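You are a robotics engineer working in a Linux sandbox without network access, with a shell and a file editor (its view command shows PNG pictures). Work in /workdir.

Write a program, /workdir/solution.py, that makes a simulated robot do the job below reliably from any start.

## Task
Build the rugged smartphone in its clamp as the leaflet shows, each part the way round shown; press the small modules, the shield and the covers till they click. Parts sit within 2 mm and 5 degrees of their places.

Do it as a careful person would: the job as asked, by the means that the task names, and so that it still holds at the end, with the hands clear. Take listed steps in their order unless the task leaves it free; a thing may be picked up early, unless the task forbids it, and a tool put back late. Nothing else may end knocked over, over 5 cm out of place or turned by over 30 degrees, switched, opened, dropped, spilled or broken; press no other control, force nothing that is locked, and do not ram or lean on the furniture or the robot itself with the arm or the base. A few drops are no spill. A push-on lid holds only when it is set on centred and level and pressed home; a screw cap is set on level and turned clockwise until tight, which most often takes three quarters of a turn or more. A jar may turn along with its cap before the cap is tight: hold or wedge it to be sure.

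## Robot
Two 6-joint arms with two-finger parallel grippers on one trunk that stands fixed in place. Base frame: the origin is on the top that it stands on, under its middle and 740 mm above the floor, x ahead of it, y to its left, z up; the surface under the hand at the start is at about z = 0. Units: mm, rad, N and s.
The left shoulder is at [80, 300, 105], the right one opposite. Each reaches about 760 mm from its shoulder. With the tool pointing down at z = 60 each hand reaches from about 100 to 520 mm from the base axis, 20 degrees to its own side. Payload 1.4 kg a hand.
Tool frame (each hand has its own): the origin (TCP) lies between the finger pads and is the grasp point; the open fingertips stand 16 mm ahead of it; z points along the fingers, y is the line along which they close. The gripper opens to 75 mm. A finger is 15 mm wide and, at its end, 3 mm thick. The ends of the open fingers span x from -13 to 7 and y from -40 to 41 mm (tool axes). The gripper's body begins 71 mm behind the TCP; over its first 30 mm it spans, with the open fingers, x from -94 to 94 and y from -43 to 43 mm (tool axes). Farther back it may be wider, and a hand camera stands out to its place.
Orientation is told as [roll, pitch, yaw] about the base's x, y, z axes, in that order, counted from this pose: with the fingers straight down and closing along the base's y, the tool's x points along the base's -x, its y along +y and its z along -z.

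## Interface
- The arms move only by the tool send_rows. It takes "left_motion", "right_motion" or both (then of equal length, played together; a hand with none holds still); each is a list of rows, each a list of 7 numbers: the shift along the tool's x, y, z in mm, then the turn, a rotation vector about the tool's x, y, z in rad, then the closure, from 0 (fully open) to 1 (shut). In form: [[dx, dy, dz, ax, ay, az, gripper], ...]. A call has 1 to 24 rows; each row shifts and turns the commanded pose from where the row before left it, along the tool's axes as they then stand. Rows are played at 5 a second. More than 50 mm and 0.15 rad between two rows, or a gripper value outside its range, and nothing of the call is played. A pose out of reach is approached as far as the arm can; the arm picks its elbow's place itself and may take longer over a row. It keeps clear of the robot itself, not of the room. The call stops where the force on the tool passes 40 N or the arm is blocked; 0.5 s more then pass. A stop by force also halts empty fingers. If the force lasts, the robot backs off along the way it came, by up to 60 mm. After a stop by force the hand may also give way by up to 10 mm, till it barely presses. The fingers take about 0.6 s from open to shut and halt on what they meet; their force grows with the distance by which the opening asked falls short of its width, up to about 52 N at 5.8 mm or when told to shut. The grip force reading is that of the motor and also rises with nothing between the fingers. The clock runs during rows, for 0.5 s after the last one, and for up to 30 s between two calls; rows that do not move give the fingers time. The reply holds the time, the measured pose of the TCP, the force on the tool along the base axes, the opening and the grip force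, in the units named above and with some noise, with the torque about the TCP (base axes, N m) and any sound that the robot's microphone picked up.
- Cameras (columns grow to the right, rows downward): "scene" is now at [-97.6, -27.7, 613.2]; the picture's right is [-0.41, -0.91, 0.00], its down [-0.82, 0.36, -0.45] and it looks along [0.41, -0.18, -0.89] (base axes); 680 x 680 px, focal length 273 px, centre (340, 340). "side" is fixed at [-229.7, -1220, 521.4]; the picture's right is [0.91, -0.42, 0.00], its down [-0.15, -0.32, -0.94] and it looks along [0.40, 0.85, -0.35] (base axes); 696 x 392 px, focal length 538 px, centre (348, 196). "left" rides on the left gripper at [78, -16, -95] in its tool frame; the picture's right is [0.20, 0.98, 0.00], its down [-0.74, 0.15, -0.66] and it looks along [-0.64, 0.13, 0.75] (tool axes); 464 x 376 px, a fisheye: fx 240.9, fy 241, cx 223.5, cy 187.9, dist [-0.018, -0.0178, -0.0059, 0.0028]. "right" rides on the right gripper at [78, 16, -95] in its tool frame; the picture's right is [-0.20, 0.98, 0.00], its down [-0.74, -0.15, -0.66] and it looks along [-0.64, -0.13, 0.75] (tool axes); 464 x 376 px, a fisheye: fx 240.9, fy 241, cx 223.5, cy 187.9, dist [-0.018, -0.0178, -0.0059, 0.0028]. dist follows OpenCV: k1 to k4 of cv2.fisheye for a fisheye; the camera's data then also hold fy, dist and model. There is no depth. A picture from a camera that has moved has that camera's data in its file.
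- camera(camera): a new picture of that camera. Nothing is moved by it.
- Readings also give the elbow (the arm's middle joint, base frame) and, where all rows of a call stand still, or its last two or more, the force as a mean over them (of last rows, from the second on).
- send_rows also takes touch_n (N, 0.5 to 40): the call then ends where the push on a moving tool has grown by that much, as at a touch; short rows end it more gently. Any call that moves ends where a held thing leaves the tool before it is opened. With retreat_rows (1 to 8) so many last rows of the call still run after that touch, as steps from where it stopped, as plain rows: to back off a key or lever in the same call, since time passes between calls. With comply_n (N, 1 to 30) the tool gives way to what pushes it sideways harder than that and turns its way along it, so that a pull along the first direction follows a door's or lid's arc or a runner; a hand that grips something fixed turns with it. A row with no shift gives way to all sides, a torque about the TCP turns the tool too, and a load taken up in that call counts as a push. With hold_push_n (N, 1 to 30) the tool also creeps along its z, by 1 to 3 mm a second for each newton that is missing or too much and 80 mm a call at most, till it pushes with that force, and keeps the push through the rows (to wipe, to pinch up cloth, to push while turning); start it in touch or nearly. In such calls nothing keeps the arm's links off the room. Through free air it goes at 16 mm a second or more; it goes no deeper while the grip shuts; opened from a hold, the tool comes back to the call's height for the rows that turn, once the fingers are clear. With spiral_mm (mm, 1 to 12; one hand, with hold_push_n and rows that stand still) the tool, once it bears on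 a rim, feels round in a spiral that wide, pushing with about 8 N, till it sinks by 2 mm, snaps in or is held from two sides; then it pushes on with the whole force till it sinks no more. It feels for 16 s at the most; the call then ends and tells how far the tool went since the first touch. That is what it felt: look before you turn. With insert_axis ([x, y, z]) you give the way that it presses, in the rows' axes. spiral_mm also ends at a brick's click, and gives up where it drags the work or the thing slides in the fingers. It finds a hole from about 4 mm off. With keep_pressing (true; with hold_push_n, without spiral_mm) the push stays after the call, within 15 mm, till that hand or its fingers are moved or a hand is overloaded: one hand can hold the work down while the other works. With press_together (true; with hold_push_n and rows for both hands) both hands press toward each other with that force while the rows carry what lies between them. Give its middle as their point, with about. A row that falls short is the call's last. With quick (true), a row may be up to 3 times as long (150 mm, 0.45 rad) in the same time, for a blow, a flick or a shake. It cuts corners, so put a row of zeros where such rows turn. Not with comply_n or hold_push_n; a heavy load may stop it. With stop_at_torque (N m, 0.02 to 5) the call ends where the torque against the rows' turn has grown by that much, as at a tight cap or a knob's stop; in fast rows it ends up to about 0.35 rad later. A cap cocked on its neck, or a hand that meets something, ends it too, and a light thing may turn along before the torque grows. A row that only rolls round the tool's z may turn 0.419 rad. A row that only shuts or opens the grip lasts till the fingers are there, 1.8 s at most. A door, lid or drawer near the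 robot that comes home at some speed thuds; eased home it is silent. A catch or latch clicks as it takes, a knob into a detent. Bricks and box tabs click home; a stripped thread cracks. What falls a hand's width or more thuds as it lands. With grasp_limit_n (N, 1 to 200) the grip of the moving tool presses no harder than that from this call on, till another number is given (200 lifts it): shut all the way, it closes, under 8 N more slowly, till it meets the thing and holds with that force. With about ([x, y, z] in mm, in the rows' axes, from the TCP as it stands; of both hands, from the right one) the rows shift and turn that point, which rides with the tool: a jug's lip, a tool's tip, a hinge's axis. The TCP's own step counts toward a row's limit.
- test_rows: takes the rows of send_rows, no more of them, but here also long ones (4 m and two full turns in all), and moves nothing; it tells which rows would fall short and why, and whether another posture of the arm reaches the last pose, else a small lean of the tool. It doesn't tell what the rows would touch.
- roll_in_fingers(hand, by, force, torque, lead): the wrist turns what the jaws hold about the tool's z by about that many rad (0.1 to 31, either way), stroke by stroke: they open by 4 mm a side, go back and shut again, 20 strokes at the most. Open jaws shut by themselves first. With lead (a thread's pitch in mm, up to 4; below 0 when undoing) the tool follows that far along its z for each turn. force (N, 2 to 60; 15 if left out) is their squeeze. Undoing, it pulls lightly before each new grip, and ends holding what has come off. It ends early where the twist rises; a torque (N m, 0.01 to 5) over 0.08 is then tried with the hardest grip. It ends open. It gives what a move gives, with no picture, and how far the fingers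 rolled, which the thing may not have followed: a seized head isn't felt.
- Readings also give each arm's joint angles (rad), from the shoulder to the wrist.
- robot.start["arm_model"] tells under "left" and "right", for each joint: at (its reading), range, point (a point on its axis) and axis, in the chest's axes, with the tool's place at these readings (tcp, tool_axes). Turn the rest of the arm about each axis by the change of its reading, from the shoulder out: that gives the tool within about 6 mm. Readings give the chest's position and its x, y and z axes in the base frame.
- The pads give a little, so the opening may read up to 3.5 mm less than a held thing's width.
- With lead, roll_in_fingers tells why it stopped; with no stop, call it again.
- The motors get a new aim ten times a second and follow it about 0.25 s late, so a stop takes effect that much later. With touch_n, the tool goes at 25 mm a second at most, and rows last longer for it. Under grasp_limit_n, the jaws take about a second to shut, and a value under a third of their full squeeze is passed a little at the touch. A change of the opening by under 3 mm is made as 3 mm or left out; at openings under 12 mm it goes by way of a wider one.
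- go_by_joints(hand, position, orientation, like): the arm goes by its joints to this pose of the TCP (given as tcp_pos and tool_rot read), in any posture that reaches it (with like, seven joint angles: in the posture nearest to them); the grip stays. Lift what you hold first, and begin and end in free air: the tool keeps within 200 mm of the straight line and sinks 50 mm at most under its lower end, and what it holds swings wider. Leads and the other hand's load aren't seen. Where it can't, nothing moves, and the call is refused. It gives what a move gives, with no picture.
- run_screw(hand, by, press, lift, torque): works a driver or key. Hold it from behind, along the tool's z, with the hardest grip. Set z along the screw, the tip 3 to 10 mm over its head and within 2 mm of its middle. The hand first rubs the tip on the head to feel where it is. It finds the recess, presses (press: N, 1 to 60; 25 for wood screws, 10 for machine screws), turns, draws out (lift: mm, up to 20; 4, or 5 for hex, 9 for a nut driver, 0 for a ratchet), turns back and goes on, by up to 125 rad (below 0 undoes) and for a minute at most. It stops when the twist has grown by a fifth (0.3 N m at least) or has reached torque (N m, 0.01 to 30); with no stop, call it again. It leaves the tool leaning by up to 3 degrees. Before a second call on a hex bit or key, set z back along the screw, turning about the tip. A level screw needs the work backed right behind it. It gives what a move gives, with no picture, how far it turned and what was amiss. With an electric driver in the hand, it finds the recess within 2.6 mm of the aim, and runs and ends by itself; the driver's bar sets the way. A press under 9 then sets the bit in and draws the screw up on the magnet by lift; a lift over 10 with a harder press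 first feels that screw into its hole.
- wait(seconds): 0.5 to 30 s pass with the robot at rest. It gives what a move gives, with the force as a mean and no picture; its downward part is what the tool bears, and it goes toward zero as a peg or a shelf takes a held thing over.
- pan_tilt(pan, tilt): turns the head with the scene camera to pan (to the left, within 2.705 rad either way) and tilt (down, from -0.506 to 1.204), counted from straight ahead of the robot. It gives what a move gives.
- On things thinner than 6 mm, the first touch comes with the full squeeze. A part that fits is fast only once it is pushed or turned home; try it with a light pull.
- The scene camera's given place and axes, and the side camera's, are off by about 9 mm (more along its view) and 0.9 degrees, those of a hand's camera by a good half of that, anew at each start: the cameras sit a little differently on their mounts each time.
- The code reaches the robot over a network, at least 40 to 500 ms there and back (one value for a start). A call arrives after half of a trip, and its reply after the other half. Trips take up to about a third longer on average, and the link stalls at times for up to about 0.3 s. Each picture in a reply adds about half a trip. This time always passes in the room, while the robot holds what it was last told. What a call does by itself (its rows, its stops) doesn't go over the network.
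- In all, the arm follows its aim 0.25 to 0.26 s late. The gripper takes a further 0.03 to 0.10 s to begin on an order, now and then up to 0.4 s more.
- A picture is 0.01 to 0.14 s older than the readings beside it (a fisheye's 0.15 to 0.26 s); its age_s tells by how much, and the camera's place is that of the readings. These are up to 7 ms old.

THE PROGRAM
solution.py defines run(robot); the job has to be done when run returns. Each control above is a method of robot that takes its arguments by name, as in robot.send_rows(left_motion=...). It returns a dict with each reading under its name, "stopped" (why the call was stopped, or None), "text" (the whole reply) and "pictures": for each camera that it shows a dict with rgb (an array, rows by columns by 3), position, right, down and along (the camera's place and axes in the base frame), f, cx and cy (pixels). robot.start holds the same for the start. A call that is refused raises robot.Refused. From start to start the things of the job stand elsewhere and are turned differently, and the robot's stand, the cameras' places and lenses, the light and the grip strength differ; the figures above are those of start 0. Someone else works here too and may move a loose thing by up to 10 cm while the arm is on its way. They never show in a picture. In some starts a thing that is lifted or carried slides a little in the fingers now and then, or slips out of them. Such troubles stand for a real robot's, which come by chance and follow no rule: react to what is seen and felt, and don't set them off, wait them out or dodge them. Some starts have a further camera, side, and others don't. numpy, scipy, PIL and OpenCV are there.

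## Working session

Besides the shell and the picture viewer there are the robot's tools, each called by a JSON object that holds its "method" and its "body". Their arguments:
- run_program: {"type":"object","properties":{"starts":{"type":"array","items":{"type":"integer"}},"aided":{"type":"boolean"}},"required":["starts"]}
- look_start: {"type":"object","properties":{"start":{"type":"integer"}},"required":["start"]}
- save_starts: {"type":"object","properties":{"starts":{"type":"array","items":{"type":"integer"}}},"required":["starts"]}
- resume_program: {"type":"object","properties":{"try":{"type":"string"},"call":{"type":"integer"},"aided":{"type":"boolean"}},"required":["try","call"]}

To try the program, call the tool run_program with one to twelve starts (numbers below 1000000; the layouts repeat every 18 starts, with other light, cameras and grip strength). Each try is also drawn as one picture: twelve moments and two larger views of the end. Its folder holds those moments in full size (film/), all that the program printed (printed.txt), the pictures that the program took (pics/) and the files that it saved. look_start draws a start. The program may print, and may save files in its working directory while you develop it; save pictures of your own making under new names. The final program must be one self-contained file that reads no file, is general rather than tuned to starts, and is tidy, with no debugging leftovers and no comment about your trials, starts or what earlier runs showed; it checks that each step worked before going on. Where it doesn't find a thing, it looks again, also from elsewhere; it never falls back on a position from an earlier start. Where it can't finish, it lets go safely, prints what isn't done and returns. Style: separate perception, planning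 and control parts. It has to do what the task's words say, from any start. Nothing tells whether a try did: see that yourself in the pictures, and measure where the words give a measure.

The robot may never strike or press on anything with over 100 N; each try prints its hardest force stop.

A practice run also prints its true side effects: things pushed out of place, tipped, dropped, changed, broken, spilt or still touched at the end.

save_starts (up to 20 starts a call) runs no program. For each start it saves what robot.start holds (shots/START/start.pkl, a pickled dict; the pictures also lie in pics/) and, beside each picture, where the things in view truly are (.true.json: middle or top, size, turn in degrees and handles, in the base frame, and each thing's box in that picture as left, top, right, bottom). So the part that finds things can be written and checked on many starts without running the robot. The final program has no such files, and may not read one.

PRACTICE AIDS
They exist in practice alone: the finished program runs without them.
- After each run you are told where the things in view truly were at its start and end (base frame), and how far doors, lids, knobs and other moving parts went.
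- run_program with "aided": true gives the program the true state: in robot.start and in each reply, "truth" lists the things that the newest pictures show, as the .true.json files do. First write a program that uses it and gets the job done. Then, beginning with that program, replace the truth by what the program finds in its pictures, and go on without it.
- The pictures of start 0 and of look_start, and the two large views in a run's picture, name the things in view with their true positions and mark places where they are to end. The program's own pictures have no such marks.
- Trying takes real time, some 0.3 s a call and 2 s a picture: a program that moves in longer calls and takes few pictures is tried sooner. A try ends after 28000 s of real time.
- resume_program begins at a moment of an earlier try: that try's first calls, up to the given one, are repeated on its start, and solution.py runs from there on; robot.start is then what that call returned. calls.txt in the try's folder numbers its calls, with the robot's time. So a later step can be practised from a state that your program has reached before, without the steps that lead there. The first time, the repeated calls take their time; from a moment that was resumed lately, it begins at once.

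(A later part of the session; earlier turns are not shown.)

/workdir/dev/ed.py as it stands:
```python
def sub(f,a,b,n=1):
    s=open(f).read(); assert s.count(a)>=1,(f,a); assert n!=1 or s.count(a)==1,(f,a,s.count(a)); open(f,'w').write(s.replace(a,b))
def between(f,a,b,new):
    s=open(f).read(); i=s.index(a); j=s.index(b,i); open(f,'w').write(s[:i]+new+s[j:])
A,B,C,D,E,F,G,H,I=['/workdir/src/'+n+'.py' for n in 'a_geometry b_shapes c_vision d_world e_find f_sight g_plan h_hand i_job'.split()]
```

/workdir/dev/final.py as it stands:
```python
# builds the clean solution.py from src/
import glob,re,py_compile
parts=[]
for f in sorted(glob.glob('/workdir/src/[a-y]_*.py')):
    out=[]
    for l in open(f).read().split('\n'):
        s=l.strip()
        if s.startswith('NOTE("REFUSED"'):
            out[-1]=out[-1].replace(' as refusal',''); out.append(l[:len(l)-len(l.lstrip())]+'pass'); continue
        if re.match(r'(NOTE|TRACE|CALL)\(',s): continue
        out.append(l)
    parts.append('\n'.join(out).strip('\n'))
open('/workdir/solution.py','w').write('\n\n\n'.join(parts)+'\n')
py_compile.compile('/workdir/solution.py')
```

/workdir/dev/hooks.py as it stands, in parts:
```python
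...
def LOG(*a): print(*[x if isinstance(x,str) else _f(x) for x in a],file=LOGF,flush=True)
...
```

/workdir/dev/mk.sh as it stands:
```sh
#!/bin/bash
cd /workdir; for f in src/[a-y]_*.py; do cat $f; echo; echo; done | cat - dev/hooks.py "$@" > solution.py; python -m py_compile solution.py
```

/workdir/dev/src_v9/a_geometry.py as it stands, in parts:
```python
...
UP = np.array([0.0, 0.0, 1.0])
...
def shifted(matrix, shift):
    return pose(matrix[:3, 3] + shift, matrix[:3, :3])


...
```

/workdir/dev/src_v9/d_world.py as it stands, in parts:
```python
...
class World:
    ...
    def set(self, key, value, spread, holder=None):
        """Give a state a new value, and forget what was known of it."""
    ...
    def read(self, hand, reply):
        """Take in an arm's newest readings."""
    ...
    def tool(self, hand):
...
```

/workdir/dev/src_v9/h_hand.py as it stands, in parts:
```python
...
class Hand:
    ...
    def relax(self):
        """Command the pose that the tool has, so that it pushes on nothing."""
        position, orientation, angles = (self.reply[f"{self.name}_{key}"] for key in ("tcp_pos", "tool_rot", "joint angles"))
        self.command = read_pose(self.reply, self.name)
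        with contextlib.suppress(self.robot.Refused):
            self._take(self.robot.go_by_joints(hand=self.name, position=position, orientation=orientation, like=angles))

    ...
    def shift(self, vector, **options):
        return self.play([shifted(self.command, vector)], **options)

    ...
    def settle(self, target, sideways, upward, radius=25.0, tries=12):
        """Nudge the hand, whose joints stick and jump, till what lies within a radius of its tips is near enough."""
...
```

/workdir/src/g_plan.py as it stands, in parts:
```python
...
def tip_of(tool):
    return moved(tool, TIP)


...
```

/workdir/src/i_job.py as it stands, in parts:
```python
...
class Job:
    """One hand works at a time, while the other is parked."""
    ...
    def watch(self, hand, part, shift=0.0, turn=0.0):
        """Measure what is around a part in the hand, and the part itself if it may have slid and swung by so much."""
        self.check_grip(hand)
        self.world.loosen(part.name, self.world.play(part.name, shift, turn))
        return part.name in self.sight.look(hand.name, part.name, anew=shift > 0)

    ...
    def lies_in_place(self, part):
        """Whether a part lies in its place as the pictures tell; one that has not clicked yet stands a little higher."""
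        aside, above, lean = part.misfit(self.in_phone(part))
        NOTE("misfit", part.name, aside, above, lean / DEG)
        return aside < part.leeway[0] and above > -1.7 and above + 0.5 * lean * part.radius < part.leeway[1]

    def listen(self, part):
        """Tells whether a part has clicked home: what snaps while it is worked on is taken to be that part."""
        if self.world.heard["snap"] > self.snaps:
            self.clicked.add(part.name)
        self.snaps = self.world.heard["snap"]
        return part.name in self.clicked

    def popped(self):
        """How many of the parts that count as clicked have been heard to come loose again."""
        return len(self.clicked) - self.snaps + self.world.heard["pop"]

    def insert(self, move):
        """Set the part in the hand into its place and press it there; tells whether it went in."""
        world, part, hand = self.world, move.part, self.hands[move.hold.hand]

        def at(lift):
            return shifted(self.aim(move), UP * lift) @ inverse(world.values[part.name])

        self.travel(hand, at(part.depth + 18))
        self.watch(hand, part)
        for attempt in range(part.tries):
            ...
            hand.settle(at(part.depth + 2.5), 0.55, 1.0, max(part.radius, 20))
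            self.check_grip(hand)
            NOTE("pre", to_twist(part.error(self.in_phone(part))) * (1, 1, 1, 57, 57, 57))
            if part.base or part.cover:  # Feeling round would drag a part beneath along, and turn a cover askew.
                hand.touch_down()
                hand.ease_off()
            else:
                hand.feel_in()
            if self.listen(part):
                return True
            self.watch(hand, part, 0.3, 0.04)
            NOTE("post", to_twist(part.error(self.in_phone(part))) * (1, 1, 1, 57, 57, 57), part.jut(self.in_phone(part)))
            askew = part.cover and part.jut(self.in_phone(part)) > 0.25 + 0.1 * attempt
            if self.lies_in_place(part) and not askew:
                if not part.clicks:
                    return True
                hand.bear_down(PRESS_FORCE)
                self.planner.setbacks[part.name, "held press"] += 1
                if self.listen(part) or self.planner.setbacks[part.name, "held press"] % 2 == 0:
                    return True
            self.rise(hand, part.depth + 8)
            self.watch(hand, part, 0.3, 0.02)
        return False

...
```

```bash
cd /workdir && for r in runs/049_*; do echo "== $r"; awk '/^INJECT/{print; f=1} f&&/^(final|misfit|secure|press )/{print "   ",$0} /^(MOVE|PART)/{f=0}' $r/log.txt | grep -v -E "secure|press " | cut -c1-150; done
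```

```text
== runs/049_start1003
INJECT large black camera 1
    final [1.42 10.01 19.07 6.11 1.29 -2.21]
    misfit large black camera 10.36 19.07 6.28 TRUE [350.0, 66.0] yaw 90.0 tilt 0 z [20.0, 29.0]
    misfit large black camera 14.55 23.08 5.02 TRUE [350.0, 66.0] yaw 90.0 tilt 0 z [20.0, 29.0]
INJECT small teal camera 1
    final [1.15 2.58 5.34 0.95 -2.92 -9.41]
    misfit small teal camera 3.46 5.34 3.08 TRUE [315.0, 68.0] yaw -95.0 tilt 16 z [18.0, 29.0]
    misfit small teal camera 2.87 2.64 3.90 TRUE [315.0, 68.0] yaw -95.0 tilt 15 z [18.0, 29.0]
INJECT white earpiece 1
    final [-3.21 -4.11 15.3 0.43 1.28 0.31]
    misfit white earpiece 4.14 15.30 1.35 TRUE [297.0, 65.0] yaw 84.0 tilt 12 z [18.0, 28.0]
    misfit white earpiece 3.84 5.06 12.02 TRUE [297.0, 65.0] yaw 85.0 tilt 12 z [18.0, 27.0]
INJECT gold camera 1
    final [-0.44 2.75 6.71 1. 2.87 -0.97]
    misfit gold camera 2.86 6.71 3.06 TRUE [332.0, 66.0] yaw 90.0 tilt 0 z [20.0, 29.0]
    misfit gold camera 3.67 6.53 3.75 TRUE [333.0, 65.0] yaw 91.0 tilt 0 z [20.0, 29.0]
INJECT red headphone jack 1
    final [-2.6 -1.77 5.21 -2.25 1.72 26.09]
    misfit red headphone jack 5.46 5.21 2.82 TRUE [300.0, -70.0] yaw -63.0 tilt 2 z [20.0, 27.0]
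    misfit red headphone jack 8.08 2.47 2.30 TRUE [298.0, -69.0] yaw -37.0 tilt 0 z [20.0, 27.0]
INJECT blue charging module 1
    final [-2.79 0.25 5.2 0.45 2.59 0.19]
    misfit blue charging module 2.83 5.20 2.65 TRUE [318.0, -70.0] yaw 90.0 tilt 0 z [19.0, 26.0]
INJECT loudspeaker 1
    final [1.28 -1.52 3.51 -2.24 -1.63 0.47]
    misfit loudspeaker 1.69 3.51 2.79 TRUE [347.0, -55.0] yaw -90.0 tilt 0 z [20.0, 28.0]
    misfit loudspeaker 2.15 2.65 2.82 TRUE [347.0, -55.0] yaw -90.0 tilt 0 z [20.0, 28.0]
INJECT silver buzzer 1
    final [-0.13 -1.84 5.02 0.47 -0.15 -0.68]
    misfit silver buzzer 1.96 5.02 0.49 TRUE [302.0, -44.0] yaw 89.0 tilt 0 z [20.0, 27.0]
    misfit silver buzzer 3.72 3.27 1.49 TRUE [303.0, -44.0] yaw 88.0 tilt 0 z [20.0, 27.0]
INJECT yellow card reader 1
    final [-2.37 0.61 7.5 -1.08 1.27 0.35]
    misfit yellow card reader 2.42 7.50 1.68 TRUE [324.0, -44.0] yaw 90.0 tilt 0 z [20.0, 27.0]
    misfit yellow card reader 2.47 4.74 0.81 TRUE [324.0, -44.0] yaw 90.0 tilt 0 z [20.0, 27.0]
== runs/049_start1017
INJECT large black camera 0
    final [-0.12 0.14 0.07 0.01 -0.04 -0.18]
    misfit large black camera 0.17 0.07 0.04 TRUE [398.0, -32.0] yaw -180.0 tilt 0 z [18.0, 27.0]
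INJECT small teal camera 1
    final [4.52 -2.92 26.72 -0.18 3.14 -0.36]
    misfit small teal camera 4.56 26.72 3.16 TRUE [377.0, -47.0] yaw 8.0 tilt 18 z [18.0, 30.0]
    misfit small teal camera 4.55 26.68 3.14 TRUE [377.0, -47.0] yaw 8.0 tilt 18 z [18.0, 30.0]
INJECT white earpiece 1
    final [-0.44 -2.8 5.99 1.05 0.35 17.66]
    misfit white earpiece 4.85 5.99 1.10 TRUE [347.0, -32.0] yaw -72.0 tilt 0 z [20.0, 27.0]
    misfit white earpiece 4.10 4.01 1.36 TRUE [347.0, -32.0] yaw -71.0 tilt 0 z [20.0, 27.0]
INJECT gold camera 1
    final [-1.91 0.23 4.4 -1.05 -2.14 1.62]
    misfit gold camera 2.10 4.40 2.40 TRUE [378.0, -32.0] yaw -89.0 tilt 0 z [19.0, 28.0]
INJECT red headphone jack 1
    final [-5.06 -0.52 10.25 6.85 -0.17 -8.3]
    misfit red headphone jack 5.71 10.25 6.88 TRUE [345.0, -169.0] yaw 79.0 tilt 161 z [18.0, 28.0]
    misfit red headphone jack 3.48 3.71 4.68 TRUE [347.0, -169.0] yaw 83.0 tilt 165 z [18.0, 27.0]
== runs/049_start29
INJECT large black camera 1
    final [-5.56 -2.58 7.78 2.51 3.38 -2.24]
    misfit large black camera 5.90 7.78 4.23 TRUE [400.0, 117.0] yaw -90.0 tilt 9 z [18.0, 31.0]
    misfit large black camera 3.72 6.73 3.46 TRUE [400.0, 118.0] yaw -91.0 tilt 3 z [19.0, 29.0]
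INJECT small teal camera 1
    final [2.32 -1.58 15.17 -0.87 -0.67 -0.65]
    misfit small teal camera 2.38 15.17 1.10 TRUE [356.0, 113.0] yaw 90.0 tilt 90 z [20.0, 30.0]
    misfit small teal camera 2.35 15.14 1.09 TRUE [355.0, 113.0] yaw 90.0 tilt 90 z [20.0, 30.0]
== runs/049_start56
INJECT large black camera 1
    final [-1.74 -5.4 9.02 1.44 0.75 2.33]
    misfit large black camera 5.74 9.02 1.63 TRUE [400.0, 120.0] yaw -177.0 tilt 0 z [20.0, 29.0]
    misfit large black camera 5.43 6.75 1.79 TRUE [400.0, 120.0] yaw -176.0 tilt 0 z [20.0, 29.0]
INJECT small teal camera 1
    final [-0.14 1.52 3.61 0.35 0.43 1.59]
    misfit small teal camera 1.66 3.61 0.56 TRUE [363.0, 118.0] yaw 180.0 tilt 0 z [19.0, 28.0]
INJECT white earpiece 1
    final [1.87 4.67 14.26 0.93 -0.33 -0.35]
    misfit white earpiece 4.71 14.26 0.99 TRUE [347.0, 116.0] yaw -110.0 tilt 92 z [18.0, 29.0]
    misfit white earpiece 4.72 14.25 0.98 TRUE [347.0, 116.0] yaw -110.0 tilt 92 z [18.0, 29.0]
```

```bash
cd /workdir && for f in runs/02[0-9]_*/log.txt runs/03[0-2]_*/log.txt; do awk -v f=${f:5:12} '/HEARD.*pop/{p=1} p&&/^final/{print f,"after pop:",$0; p=0}' $f; done; echo; grep -l "slipped" runs/0[123]*/printed.txt | while read f; do echo "$f: $(grep slipped $f | tr '\n' ' ') => $(grep -E 'built|Not done' $f | cut -c1-60)"; done; ls -d runs/02[0-9]_* runs/03[0-4]_* | wc -l; for f in $(grep -l "SETBACK.*slipped" runs/02*/log.txt runs/03[0-2]*/log.txt); do echo "== $f"; grep -B4 -A400 "SETBACK.*slipped" $f | grep -E "SETBACK.*slipped|^(found|lost|misfit)|^  [lr] t.*gap [0-2]\.[0-9]+ " | head -5 | cut -c1-170; done
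```

```text
029_start56/ after pop: final [-0.05 0.07 0.01 0.02 -0.04 -0.72]
032_start62/ after pop: final [0.08 -0.07 -0.05 0.02 0.02 0.44]

runs/016_start9/printed.txt: Setback: the green main board slipped out of the fingers.  => Stopped: the green main board was not found. Not done: green
runs/018_start39/printed.txt: Setback: the green main board slipped out of the fingers.  => The phone is built.
runs/020_start41/printed.txt: Setback: the green main board slipped out of the fingers. Setback: the green main board slipped out of the fingers.  => The phone is built.
runs/020_start50/printed.txt: Setback: the copper shield slipped out of the fingers.  => Stopped: the silver buzzer would not go into its place. Not 
runs/020_start52/printed.txt: Setback: the silver battery slipped out of the fingers.  => Stopped: the silver battery was not found. Not done: silver 
runs/022_start50/printed.txt: Setback: the orange battery door slipped out of the fingers.  => The phone is built.
runs/025_start45/printed.txt: Setback: the silver battery slipped out of the fingers.  => The phone is built.
runs/029_start57/printed.txt: Setback: the green main board slipped out of the fingers. Setback: the silver battery slipped out of the fingers.  => The phone is built.
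runs/030_start60/printed.txt: Setback: the silver battery slipped out of the fingers.  => The phone is built.
runs/031_start20/printed.txt: Setback: the large black camera slipped out of the fingers.  => Stopped: the large black camera would not go into its place.
runs/031_start23/printed.txt: Setback: the gold camera slipped out of the fingers. Setback: the green main board slipped out of the fingers. Setback: the green main board slipped out of the fingers. Setback: the red headphone jack slipped out of the fingers. Setback: the silver buzzer slipped out of the fingers. Setback: the orange battery door slipped out of the fingers.  => The phone is built.
runs/031_start24/printed.txt: Setback: the green main board slipped out of the fingers.  => Stopped: the green main board was not found. Not done: green
runs/032_start63/printed.txt: Setback: the silver battery slipped out of the fingers.  => The phone is built.
runs/033_start1006/printed.txt: Setback: the small teal camera slipped out of the fingers.  => The phone is built.
77
== runs/020_start41/log.txt
  l t323.8 n1 [0.84 -0.45 -19.45] tip [283.16 371.35 23.8] F (2.40 1.20 -0.10) gap 0.00 STOP the held thing left the tool; the commanded pose is now the   
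  l t325.4 n1 [0.9 -0.41 -15.03] tip [282.13 370.32 36.38] F (-1.00 0.20 -1.00) gap 0.00   
SETBACK the green main board slipped out of the fingers
  l t329.3 n16 [25.14 22.73 -70.58] tip [235.04 383.08 111.14] F (1.30 1.10 1.00) gap 0.00   
found green main board 0.57 [277.91 369.43] False TRUE [282.0, 366.0] yaw 103.0 tilt 0 z [0.0, 7.0]
== runs/020_start50/log.txt
  l t552.4 n1 [-0.2 0.72 -14.8] tip [236.38 215.88 36.28] F (2.30 -1.00 -0.70) gap 0.00   
SETBACK the copper shield slipped out of the fingers
  l t556.3 n16 [-4.16 0.58 -72.97] tip [232.65 220.57 109.41] F (1.00 0.50 0.60) gap 0.00   
found copper shield 0.69 [237.91 213.83] False TRUE [241.0, 221.0] yaw -123.0 tilt 0 z [0.0, 6.0]
misfit copper shield 0.59 0.35 1.91 TRUE [319.0, 93.0] yaw 90.0 tilt 1 z [22.0, 28.0]
== runs/020_start52/log.txt
  r t914.1 n1 [-0.07 -0.41 -14.72] tip [377.97 -47.36 48.59] F (-3.30 -0.40 -0.50) gap 0.00   
SETBACK the silver battery slipped out of the fingers
  r t917.5 n14 [54.8 58.13 -62.23] tip [298.91 -17.55 107.93] F (-0.90 0.80 -0.20) gap 0.00   
  r t922.0 n17 [4.35 -1.6 2.] tip [297.9 -16.16 108.62] F (1.60 1.00 0.60) gap 0.00   
  r t924.7 n9 [-127.83 -100.98 3.55] tip [311.54 -179.75 109.15] F (1.40 1.50 0.60) gap 0.00   
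== runs/022_start50/log.txt
  r t1168.7 n24 [107.13 46.7 -3.25] tip [264.28 20.34 61.11] F (-0.40 0.20 0.90) gap 0.00 STOP the held thing left the tool; the commanded pose is now the   
  r t1170.3 n1 [-3.51 -0.04 -14.18] tip [264.44 21.1 75.09] F (-1.00 -1.60 -0.70) gap 0.00   
SETBACK the orange battery door slipped out of the fingers
  r t1172.1 n6 [-22.98 5.49 -24.66] tip [277.22 36.26 105.02] F (0.50 0.30 1.20) gap 0.00   
  r t1177.5 n10 [15.34 11.33 29.77] tip [263.59 24.25 74.17] F (-3.50 -4.90 -2.50) gap 0.00   
== runs/025_start45/log.txt
  r t105.7 n1 [0.88 0.13 -14.57] tip [326.19 -55.44 73.65] F (0.00 0.00 -0.90) gap 0.00   
SETBACK the silver battery slipped out of the fingers
  r t108.3 n10 [-11.53 12.29 -26.34] tip [342.1 -42.71 104.78] F (-1.10 -1.20 -1.10) gap 0.00   
found silver battery 0.39 [296.36 -24.01] False TRUE [298.0, -20.0] yaw -112.0 tilt 5 z [0.0, 16.0]
  r t129.8 n1 [0. 0. 0.] tip [299.46 -27.35 43.28] F (-0.90 -1.10 -0.90) gap 0.00   
== runs/029_start57/log.txt
  l t543.0 n2 [0.95 -1.47 -20.09] tip [513.78 324.49 23.11] F (-0.50 -1.10 -0.40) gap 0.00 STOP the held thing left the tool; the commanded pose is now the   
  l t544.9 n1 [-0.21 -0.92 -15.55] tip [514.15 324.51 37.86] F (2.80 -0.50 -0.30) gap 0.00   
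SETBACK the green main board slipped out of the fingers
  l t548.8 n16 [-4.98 -15.1 -64.13] tip [526.62 324.58 102.31] F (3.00 0.10 0.70) gap 0.00   
found green main board 0.55 [505.36 323.07] False TRUE [513.0, 317.0] yaw 97.0 tilt 0 z [0.0, 7.0]
== runs/031_start20/log.txt
  l t278.0 n1 [0. 0. 0.] tip [394.44 114.25 73.42] F (-0.60 0.50 -0.40) gap 0.00   
  l t278.9 n1 [-0.48 -0.1 -14.44] tip [394.8 113.94 88.13] F (-2.80 1.80 -1.30) gap 0.00   
SETBACK the large black camera slipped out of the fingers
  l t281.5 n10 [-19.61 9.03 -14.31] tip [412.25 102.01 102.75] F (1.60 -0.50 -0.10) gap 0.00   
  l t286.7 n10 [10.37 10.71 29.52] tip [400.54 113.27 72.89] F (5.40 -3.40 0.50) gap 0.00   
== runs/031_start23/log.txt
  l t364.7 n1 [0. 0. 0.] tip [325.94 169.36 53.45] F (-0.50 0.40 -1.30) gap 0.00   
  l t365.6 n1 [0.83 -2.53 -15.19] tip [325.1 169.26 67.13] F (-1.30 1.50 -2.90) gap 0.00   
SETBACK the gold camera slipped out of the fingers
  l t367.7 n7 [-17.8 -7.4 -36.1] tip [343.37 161.3 105.41] F (-2.00 1.30 -0.50) gap 0.00   
  l t373.3 n10 [12.88 12.25 28.62] tip [330.41 172.42 74.85] F (0.10 -0.40 0.00) gap 0.00   
== runs/031_start24/log.txt
  l t420.7 n1 [0. 0. 0.] tip [315.65 39.28 72.78] F (0.40 0.90 -0.20) gap 0.00   
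  l t421.8 n1 [0.26 0.38 -13.77] tip [315.09 39.76 85.69] F (-2.60 1.40 -1.20) gap 0.00   
SETBACK the green main board slipped out of the fingers
  l t424.5 n9 [-23.21 -7. -16.66] tip [335.92 26.4 106.09] F (-1.70 1.30 -1.10) gap 0.00   
  l t432.8 n10 [16.81 11.25 29.35] tip [325.21 39.95 72.19] F (1.60 -0.40 0.70) gap 0.00   
== runs/032_start63/log.txt
  r t1234.3 n1 [0.62 1.49 -14.12] tip [361.76 -94.09 71.91] F (-0.40 -0.40 -1.60) gap 0.00   
SETBACK the silver battery slipped out of the fingers
  r t1236.7 n8 [-14.84 10.09 -28.27] tip [379.67 -83.23 105.28] F (-0.50 -1.40 0.00) gap 0.00   
found silver battery 0.35 [291.2 -28.8] False TRUE [293.0, -25.0] yaw -61.0 tilt 4 z [0.0, 15.0]
misfit silver battery 0.75 0.37 0.58 TRUE [375.0, -103.0] yaw -90.0 tilt 1 z [19.0, 29.0]
```

```bash
cd /workdir && python - <<'E'
exec(open('/workdir/dev/ed.py').read())
sub(I,'''    def insert(self, move):
''','''    def pulled_out(self, hand, part):
        """Tells whether the hand, in easing off, has drawn the part that it holds out of its place again after the click."""
        if self.listen(part) and self.popped():
            self.watch(hand, part, 0.3, 0.04)
            if not self.lies_in_place(part):
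                self.clicked.discard(part.name)
                return True
        return False

    def insert(self, move):
''')
sub(I,'''            if self.listen(part):
                return True
            self.watch(hand, part, 0.3, 0.04)
''','''            if not self.pulled_out(hand, part) and self.listen(part):
                return True
            self.watch(hand, part, 0.3, 0.04)
''')
sub(I,'''                if self.listen(part) or self.planner.setbacks[part.name, "held press"] % 2 == 0:
''','''                if not self.pulled_out(hand, part) and (self.listen(part) or self.planner.setbacks[part.name, "held press"] % 2 == 0):
''')
E
cat > dev/inject_pop.py <<'E'

_out=Job.pulled_out; DONE=set()
def pulled_out(s,hand,part):
    if s.listen(part) and part.name not in DONE and (part.module or part.lid) and not s.popped():
        DONE.add(part.name); pops=s.world.heard['pop']; t0=hand.tool()
        for _ in range(14):
            hand.shift(2.5*UP)
            if s.world.heard['pop']>pops or tip_of(hand.tool())[2]>tip_of(t0)[2]+4: break
        soft=(len(DONE)+int(s.robot.start['left_tcp_pos'][2]*10))%3>0 and part.module
        LOG('INJECT',part.name,'soft' if soft else 'hard',s.world.heard['pop']-pops)
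        hand.relax()
        if s.world.heard['pop']>pops and soft:
            hand.settle(shifted(t0,5*UP),0.6,1.0); hand.settle(shifted(t0,1.2*UP),0.8,0.6,tries=6); hand.relax()
    return _out(s,hand,part)
Job.pulled_out=pulled_out
E
dev/mk.sh dev/inject_pop.py
```

```text
(no output)
```

{"method": "run_program", "body": {"starts": [1017,56,29], "aided": true}}

```text
start 1017: the program ran to its end; ended at 1813 s after 1277 calls; force stops 0; side effects: none; picture: runs/050_start1017/film.png
truly, at the start (base frame, mm): green main board middle [273.0, -204.0, 4.0], turned -143.0 degrees; silver battery middle [272.0, 16.0, 5.0], turned -117.0 degrees; large black camera middle [478.0, 150.0, 4.0], turned 180.0 degrees; gold camera middle [308.0, 123.0, 4.0], turned -123.0 degrees; small teal camera middle [431.0, -78.0, 4.0], turned -68.0 degrees; white earpiece middle [223.0, -88.0, 4.0], turned 72.0 degrees; loudspeaker middle [306.0, -103.0, 4.0], turned -152.0 degrees; blue charging module middle [404.0, -249.0, 4.0], turned 56.0 degrees; yellow card reader middle [208.0, -255.0, 3.0], turned -4.0 degrees; silver buzzer middle [136.0, 78.0, 3.0], turned 27.0 degrees; red headphone jack middle [396.0, -321.0, 4.0], turned 147.0 degrees; black camera cover middle [561.0, -353.0, 7.0], turned 0.0 degrees; grey speaker cover middle [268.0, -393.0, 7.0], turned -85.0 degrees; orange battery door middle [238.0, -521.0, 7.0], turned -83.0 degrees; copper shield middle [361.0, 71.0, 3.0], turned -139.0 degrees; leaflet middle [609.0, -32.0, 133.0], turned -91.0 degrees
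truly, at the end (base frame, mm): green main board middle [375.0, -57.0, 22.0], turned -90.0 degrees; silver battery middle [375.0, -103.0, 23.0], turned -90.0 degrees; large black camera middle [398.0, -32.0, 23.0], turned -180.0 degrees; gold camera middle [378.0, -32.0, 23.0], turned -90.0 degrees; white earpiece middle [347.0, -32.0, 22.0], turned -89.0 degrees; loudspeaker middle [395.0, -156.0, 22.0], turned 90.0 degrees; blue charging module middle [368.0, -170.0, 22.0], turned -90.0 degrees; yellow card reader middle [370.0, -146.0, 21.0], turned -90.0 degrees; silver buzzer middle [349.0, -147.0, 21.0], turned 89.0 degrees; red headphone jack middle [348.0, -169.0, 22.0], turned 91.0 degrees; black camera cover middle [375.0, -46.0, 28.0], turned -90.0 degrees; grey speaker cover middle [375.0, -157.0, 28.0], turned -90.0 degrees; orange battery door middle [375.0, -103.0, 28.0], turned -90.0 degrees
Setback: the blue charging module did not go in.
Setback: no good grip on the loudspeaker.
Setback: no good grip on the grey speaker cover.
Setback: the grey speaker cover is not where it was.
The phone is built.
calls 1278 pics 273 cpu 262

start 56: the program ran to its end; ended at 1297 s after 961 calls; force stops 0; side effects: none; picture: runs/050_start56/film.png
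truly, at the start (base frame, mm): green main board middle [306.0, 23.0, 4.0], turned -35.0 degrees; silver battery middle [378.0, 258.0, 5.0], turned 152.0 degrees; large black camera middle [427.0, 456.0, 4.0], turned 39.0 degrees; gold camera middle [435.0, 54.0, 4.0], turned -167.0 degrees; small teal camera middle [219.0, 19.0, 4.0], turned -147.0 degrees; white earpiece middle [227.0, 457.0, 4.0], turned 57.0 degrees; loudspeaker middle [447.0, 108.0, 4.0], turned 142.0 degrees; blue charging module middle [370.0, -94.0, 4.0], turned -178.0 degrees; yellow card reader middle [440.0, -36.0, 3.0], turned -139.0 degrees; silver buzzer middle [221.0, 102.0, 3.0], turned 122.0 degrees; red headphone jack middle [306.0, 215.0, 4.0], turned 79.0 degrees; black camera cover middle [186.0, -127.0, 7.0], turned 48.0 degrees; grey speaker cover middle [378.0, -183.0, 7.0], turned -151.0 degrees; orange battery door middle [411.0, -294.0, 7.0], turned -153.0 degrees; copper shield middle [259.0, 219.0, 3.0], turned -20.0 degrees; leaflet middle [600.0, -20.0, 133.0], turned -92.0 degrees
truly, at the end (base frame, mm): green main board middle [375.0, 93.0, 22.0], turned -90.0 degrees; silver battery middle [375.0, 47.0, 23.0], turned -90.0 degrees; large black camera middle [398.0, 118.0, 23.0], turned 180.0 degrees; gold camera middle [378.0, 118.0, 23.0], turned -179.0 degrees; small teal camera middle [362.0, 118.0, 23.0], turned 180.0 degrees; white earpiece middle [347.0, 118.0, 22.0], turned -90.0 degrees; loudspeaker middle [395.0, -6.0, 22.0], turned -90.0 degrees; blue charging module middle [368.0, -20.0, 22.0], turned -90.0 degrees; yellow card reader middle [370.0, 4.0, 21.0], turned -180.0 degrees; silver buzzer middle [349.0, 3.0, 21.0], turned 90.0 degrees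; red headphone jack middle [348.0, -19.0, 22.0], turned 89.0 degrees; black camera cover middle [375.0, 104.0, 28.0], turned -90.0 degrees; grey speaker cover middle [375.0, -7.0, 28.0], turned -90.0 degrees; orange battery door middle [375.0, 47.0, 28.0], turned 90.0 degrees; copper shield middle [368.0, 93.0, 24.0], turned -90.0 degrees
The phone is built.
calls 962 pics 207 cpu 204

start 29: the program ran to its end; ended at 1481 s after 1139 calls; force stops 0; side effects: none; picture: runs/050_start29/film.png
truly, at the start (base frame, mm): green main board middle [345.0, 225.0, 4.0], turned -167.0 degrees; silver battery middle [160.0, 230.0, 5.0], turned -76.0 degrees; large black camera middle [214.0, 103.0, 4.0], turned 54.0 degrees; gold camera middle [249.0, 139.0, 4.0], turned -163.0 degrees; small teal camera middle [443.0, 39.0, 4.0], turned 55.0 degrees; white earpiece middle [318.0, 126.0, 4.0], turned -122.0 degrees; loudspeaker middle [312.0, -103.0, 4.0], turned 71.0 degrees; blue charging module middle [279.0, 69.0, 4.0], turned -140.0 degrees; yellow card reader middle [462.0, 136.0, 3.0], turned -151.0 degrees; silver buzzer middle [404.0, 184.0, 3.0], turned 30.0 degrees; red headphone jack middle [128.0, -157.0, 4.0], turned -17.0 degrees; black camera cover middle [107.0, 14.0, 7.0], turned -139.0 degrees; grey speaker cover middle [475.0, -224.0, 7.0], turned 126.0 degrees; orange battery door middle [289.0, -394.0, 7.0], turned -1.0 degrees; copper shield middle [283.0, 15.0, 3.0], turned -94.0 degrees; leaflet middle [622.0, 66.0, 133.0], turned -90.0 degrees
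truly, at the end (base frame, mm): green main board middle [375.0, 93.0, 22.0], turned -90.0 degrees; silver battery middle [375.0, 47.0, 23.0], turned -90.0 degrees; large black camera middle [398.0, 118.0, 23.0], turned -90.0 degrees; gold camera middle [378.0, 118.0, 23.0], turned -180.0 degrees; white earpiece middle [347.0, 118.0, 22.0], turned 90.0 degrees; loudspeaker middle [395.0, -6.0, 22.0], turned 91.0 degrees; blue charging module middle [368.0, -20.0, 22.0], turned -89.0 degrees; yellow card reader middle [370.0, 4.0, 21.0], turned -180.0 degrees; silver buzzer middle [349.0, 3.0, 21.0], turned 90.0 degrees; red headphone jack middle [348.0, -19.0, 22.0], turned 90.0 degrees; black camera cover middle [375.0, 104.0, 28.0], turned -90.0 degrees; grey speaker cover middle [375.0, -7.0, 28.0], turned -90.0 degrees; orange battery door middle [375.0, 47.0, 28.0], turned 90.0 degrees; copper shield middle [368.0, 93.0, 24.0], turned -90.0 degrees
Setback: no good grip on the white earpiece.
Setback: the gold camera did not go in.
The phone is built.
calls 1140 pics 237 cpu 242
```

```bash
cd /workdir && cp dev/clean_v2.py solution.py; cat > dev/seq.sh <<'E'
#!/bin/bash
for r in /workdir/runs/$1_*; do echo "== $r"; grep -E "^(PART|INJECT|secure|press |MOVE|SETBACK)|HEARD" $r/log.txt | sed -E 's/.*HEARD (.*[a-z]) *$/<\1>/; s/^PART /@/; s/^INJECT .* (soft|hard) ([0-9])$/\1\2/; s/^MOVE.*/M/; s/^press \([a-z]+ . .\)/p/; s/^secure ([a-z]+).*/S(\1)/; s/^SETBACK.*(grip|go in|where it|slipped).*/!\1/' | tr '\n' ' ' | tr '@' '\n'; echo; done
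E
chmod +x dev/seq.sh; dev/seq.sh 050
```

```text
== /workdir/runs/050_start1017

large black camera M M <snap> soft0 
small teal camera M <snap> <pop> soft1 S(small) p 0.00 <snap> 
white earpiece M <snap> <pop> hard1 <snap> 
gold camera M <snap> <pop> soft1 S(gold) p 0.00 <snap> 
green main board M 
copper shield M <snap> 
red headphone jack M <snap> <pop> soft1 S(red) p 0.00 <snap> 
blue charging module M !go in M <snap> <pop> hard1 <snap> 
loudspeaker M !grip M <snap> <pop> soft1 S(loudspeaker) p 0.00 <snap> 
silver buzzer M <snap> <pop> <snap> 
yellow card reader M <snap> <pop> soft1 S(yellow) p 0.00 <snap> 
silver battery M 
black camera cover M <snap> hard0 
grey speaker cover M <snap> <pop> hard1 M !grip M !where it M <snap> 
orange battery door M <snap> hard0 
== /workdir/runs/050_start29

large black camera M <snap> <pop> hard1 <snap> 
small teal camera M <snap> <pop> soft1 S(small) p 0.00 <snap> 
white earpiece M !grip M M <snap> <pop> soft1 S(white) p 0.00 <snap> 
gold camera M <snap> <pop> hard1 !go in M <snap> 
green main board M 
copper shield M <snap> 
red headphone jack M <snap> <pop> soft1 S(red) p 0.00 <snap> 
blue charging module M <snap> <pop> soft1 S(blue) p 0.00 <snap> 
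loudspeaker M <snap> <pop> hard1 <snap> 
silver buzzer M M <snap> <pop> soft1 S(silver) p 0.00 <snap> 
yellow card reader M <snap> soft0 
silver battery M 
black camera cover M <snap> hard0 
grey speaker cover M <snap> hard0 
orange battery door M <snap> hard0 
== /workdir/runs/050_start56

large black camera M <snap> <pop> hard1 <snap> 
small teal camera M <snap> <pop> soft1 S(small) p 0.00 <snap> 
white earpiece M <snap> <pop> soft1 S(white) p 0.00 <snap> 
gold camera M <snap> <pop> hard1 <snap> 
green main board M 
copper shield M <snap> 
red headphone jack M <snap> <pop> soft1 S(red) p -0.12 <snap> 
blue charging module M <snap> soft0 
loudspeaker M <snap> hard0 
silver buzzer M <snap> <pop> soft1 S(silver) p -0.12 <snap> 
yellow card reader M <snap> <pop> S(yellow) p -0.12 <snap> 
silver battery M 
black camera cover M M <snap> hard0 
grey speaker cover M <snap> hard0 
orange battery door M M <snap> hard0 
```

```bash
cd /workdir && python dev/final.py && cp solution.py dev/clean_v3.py && cp -r src dev/src_v10 && diff dev/clean_v2.py solution.py; grep -c -E "NOTE|TRACE|CALL\(|truth|open\(" solution.py; awk '{ if (length>m) m=length } END {print m}' solution.py
```

```text
1543a1544,1546
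>         holds = holds_of([(axis, x, y, 0, part.size[2]) for axis in "xy"])
>         for hold in holds:  # Leaning fingertips bear on their lower edge, which would tip the part if it were off its middle.
>             hold.tool = hold.tool @ pose((0.8 * TIP_HALF_WIDTH * np.sign(hold.tilt), 0, 0))
1546c1549
<                  for hold in holds_of([(axis, x, y, 0, part.size[2]) for axis in "xy"])}
---
>                  for hold in holds}
2053a2057,2065
>     def pulled_out(self, hand, part):
>         """Tells whether the hand, in easing off, has drawn the part that it holds out of its place again after the click."""
>         if self.listen(part) and self.popped():
>             self.watch(hand, part, 0.3, 0.04)
>             if not self.lies_in_place(part):
>                 self.clicked.discard(part.name)
>                 return True
>         return False
> 
2078c2090
<             if self.listen(part):
---
>             if not self.pulled_out(hand, part) and self.listen(part):
2087c2099
<                 if self.listen(part) or self.planner.setbacks[part.name, "held press"] % 2 == 0:
---
>                 if not self.pulled_out(hand, part) and (self.listen(part) or self.planner.setbacks[part.name, "held press"] % 2 == 0):
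2177c2189,2190
<         for part in sorted(map(PARTS.get, self.clicked), key=lambda part: apart(part.places[0], last.places[0])[0] - part.radius):
---
>         suspects = sorted(map(PARTS.get, self.clicked), key=lambda part: apart(part.places[0], last.places[0])[0] - part.radius)
>         for part in (suspects[:1] + suspects) * 2:
0
147
```

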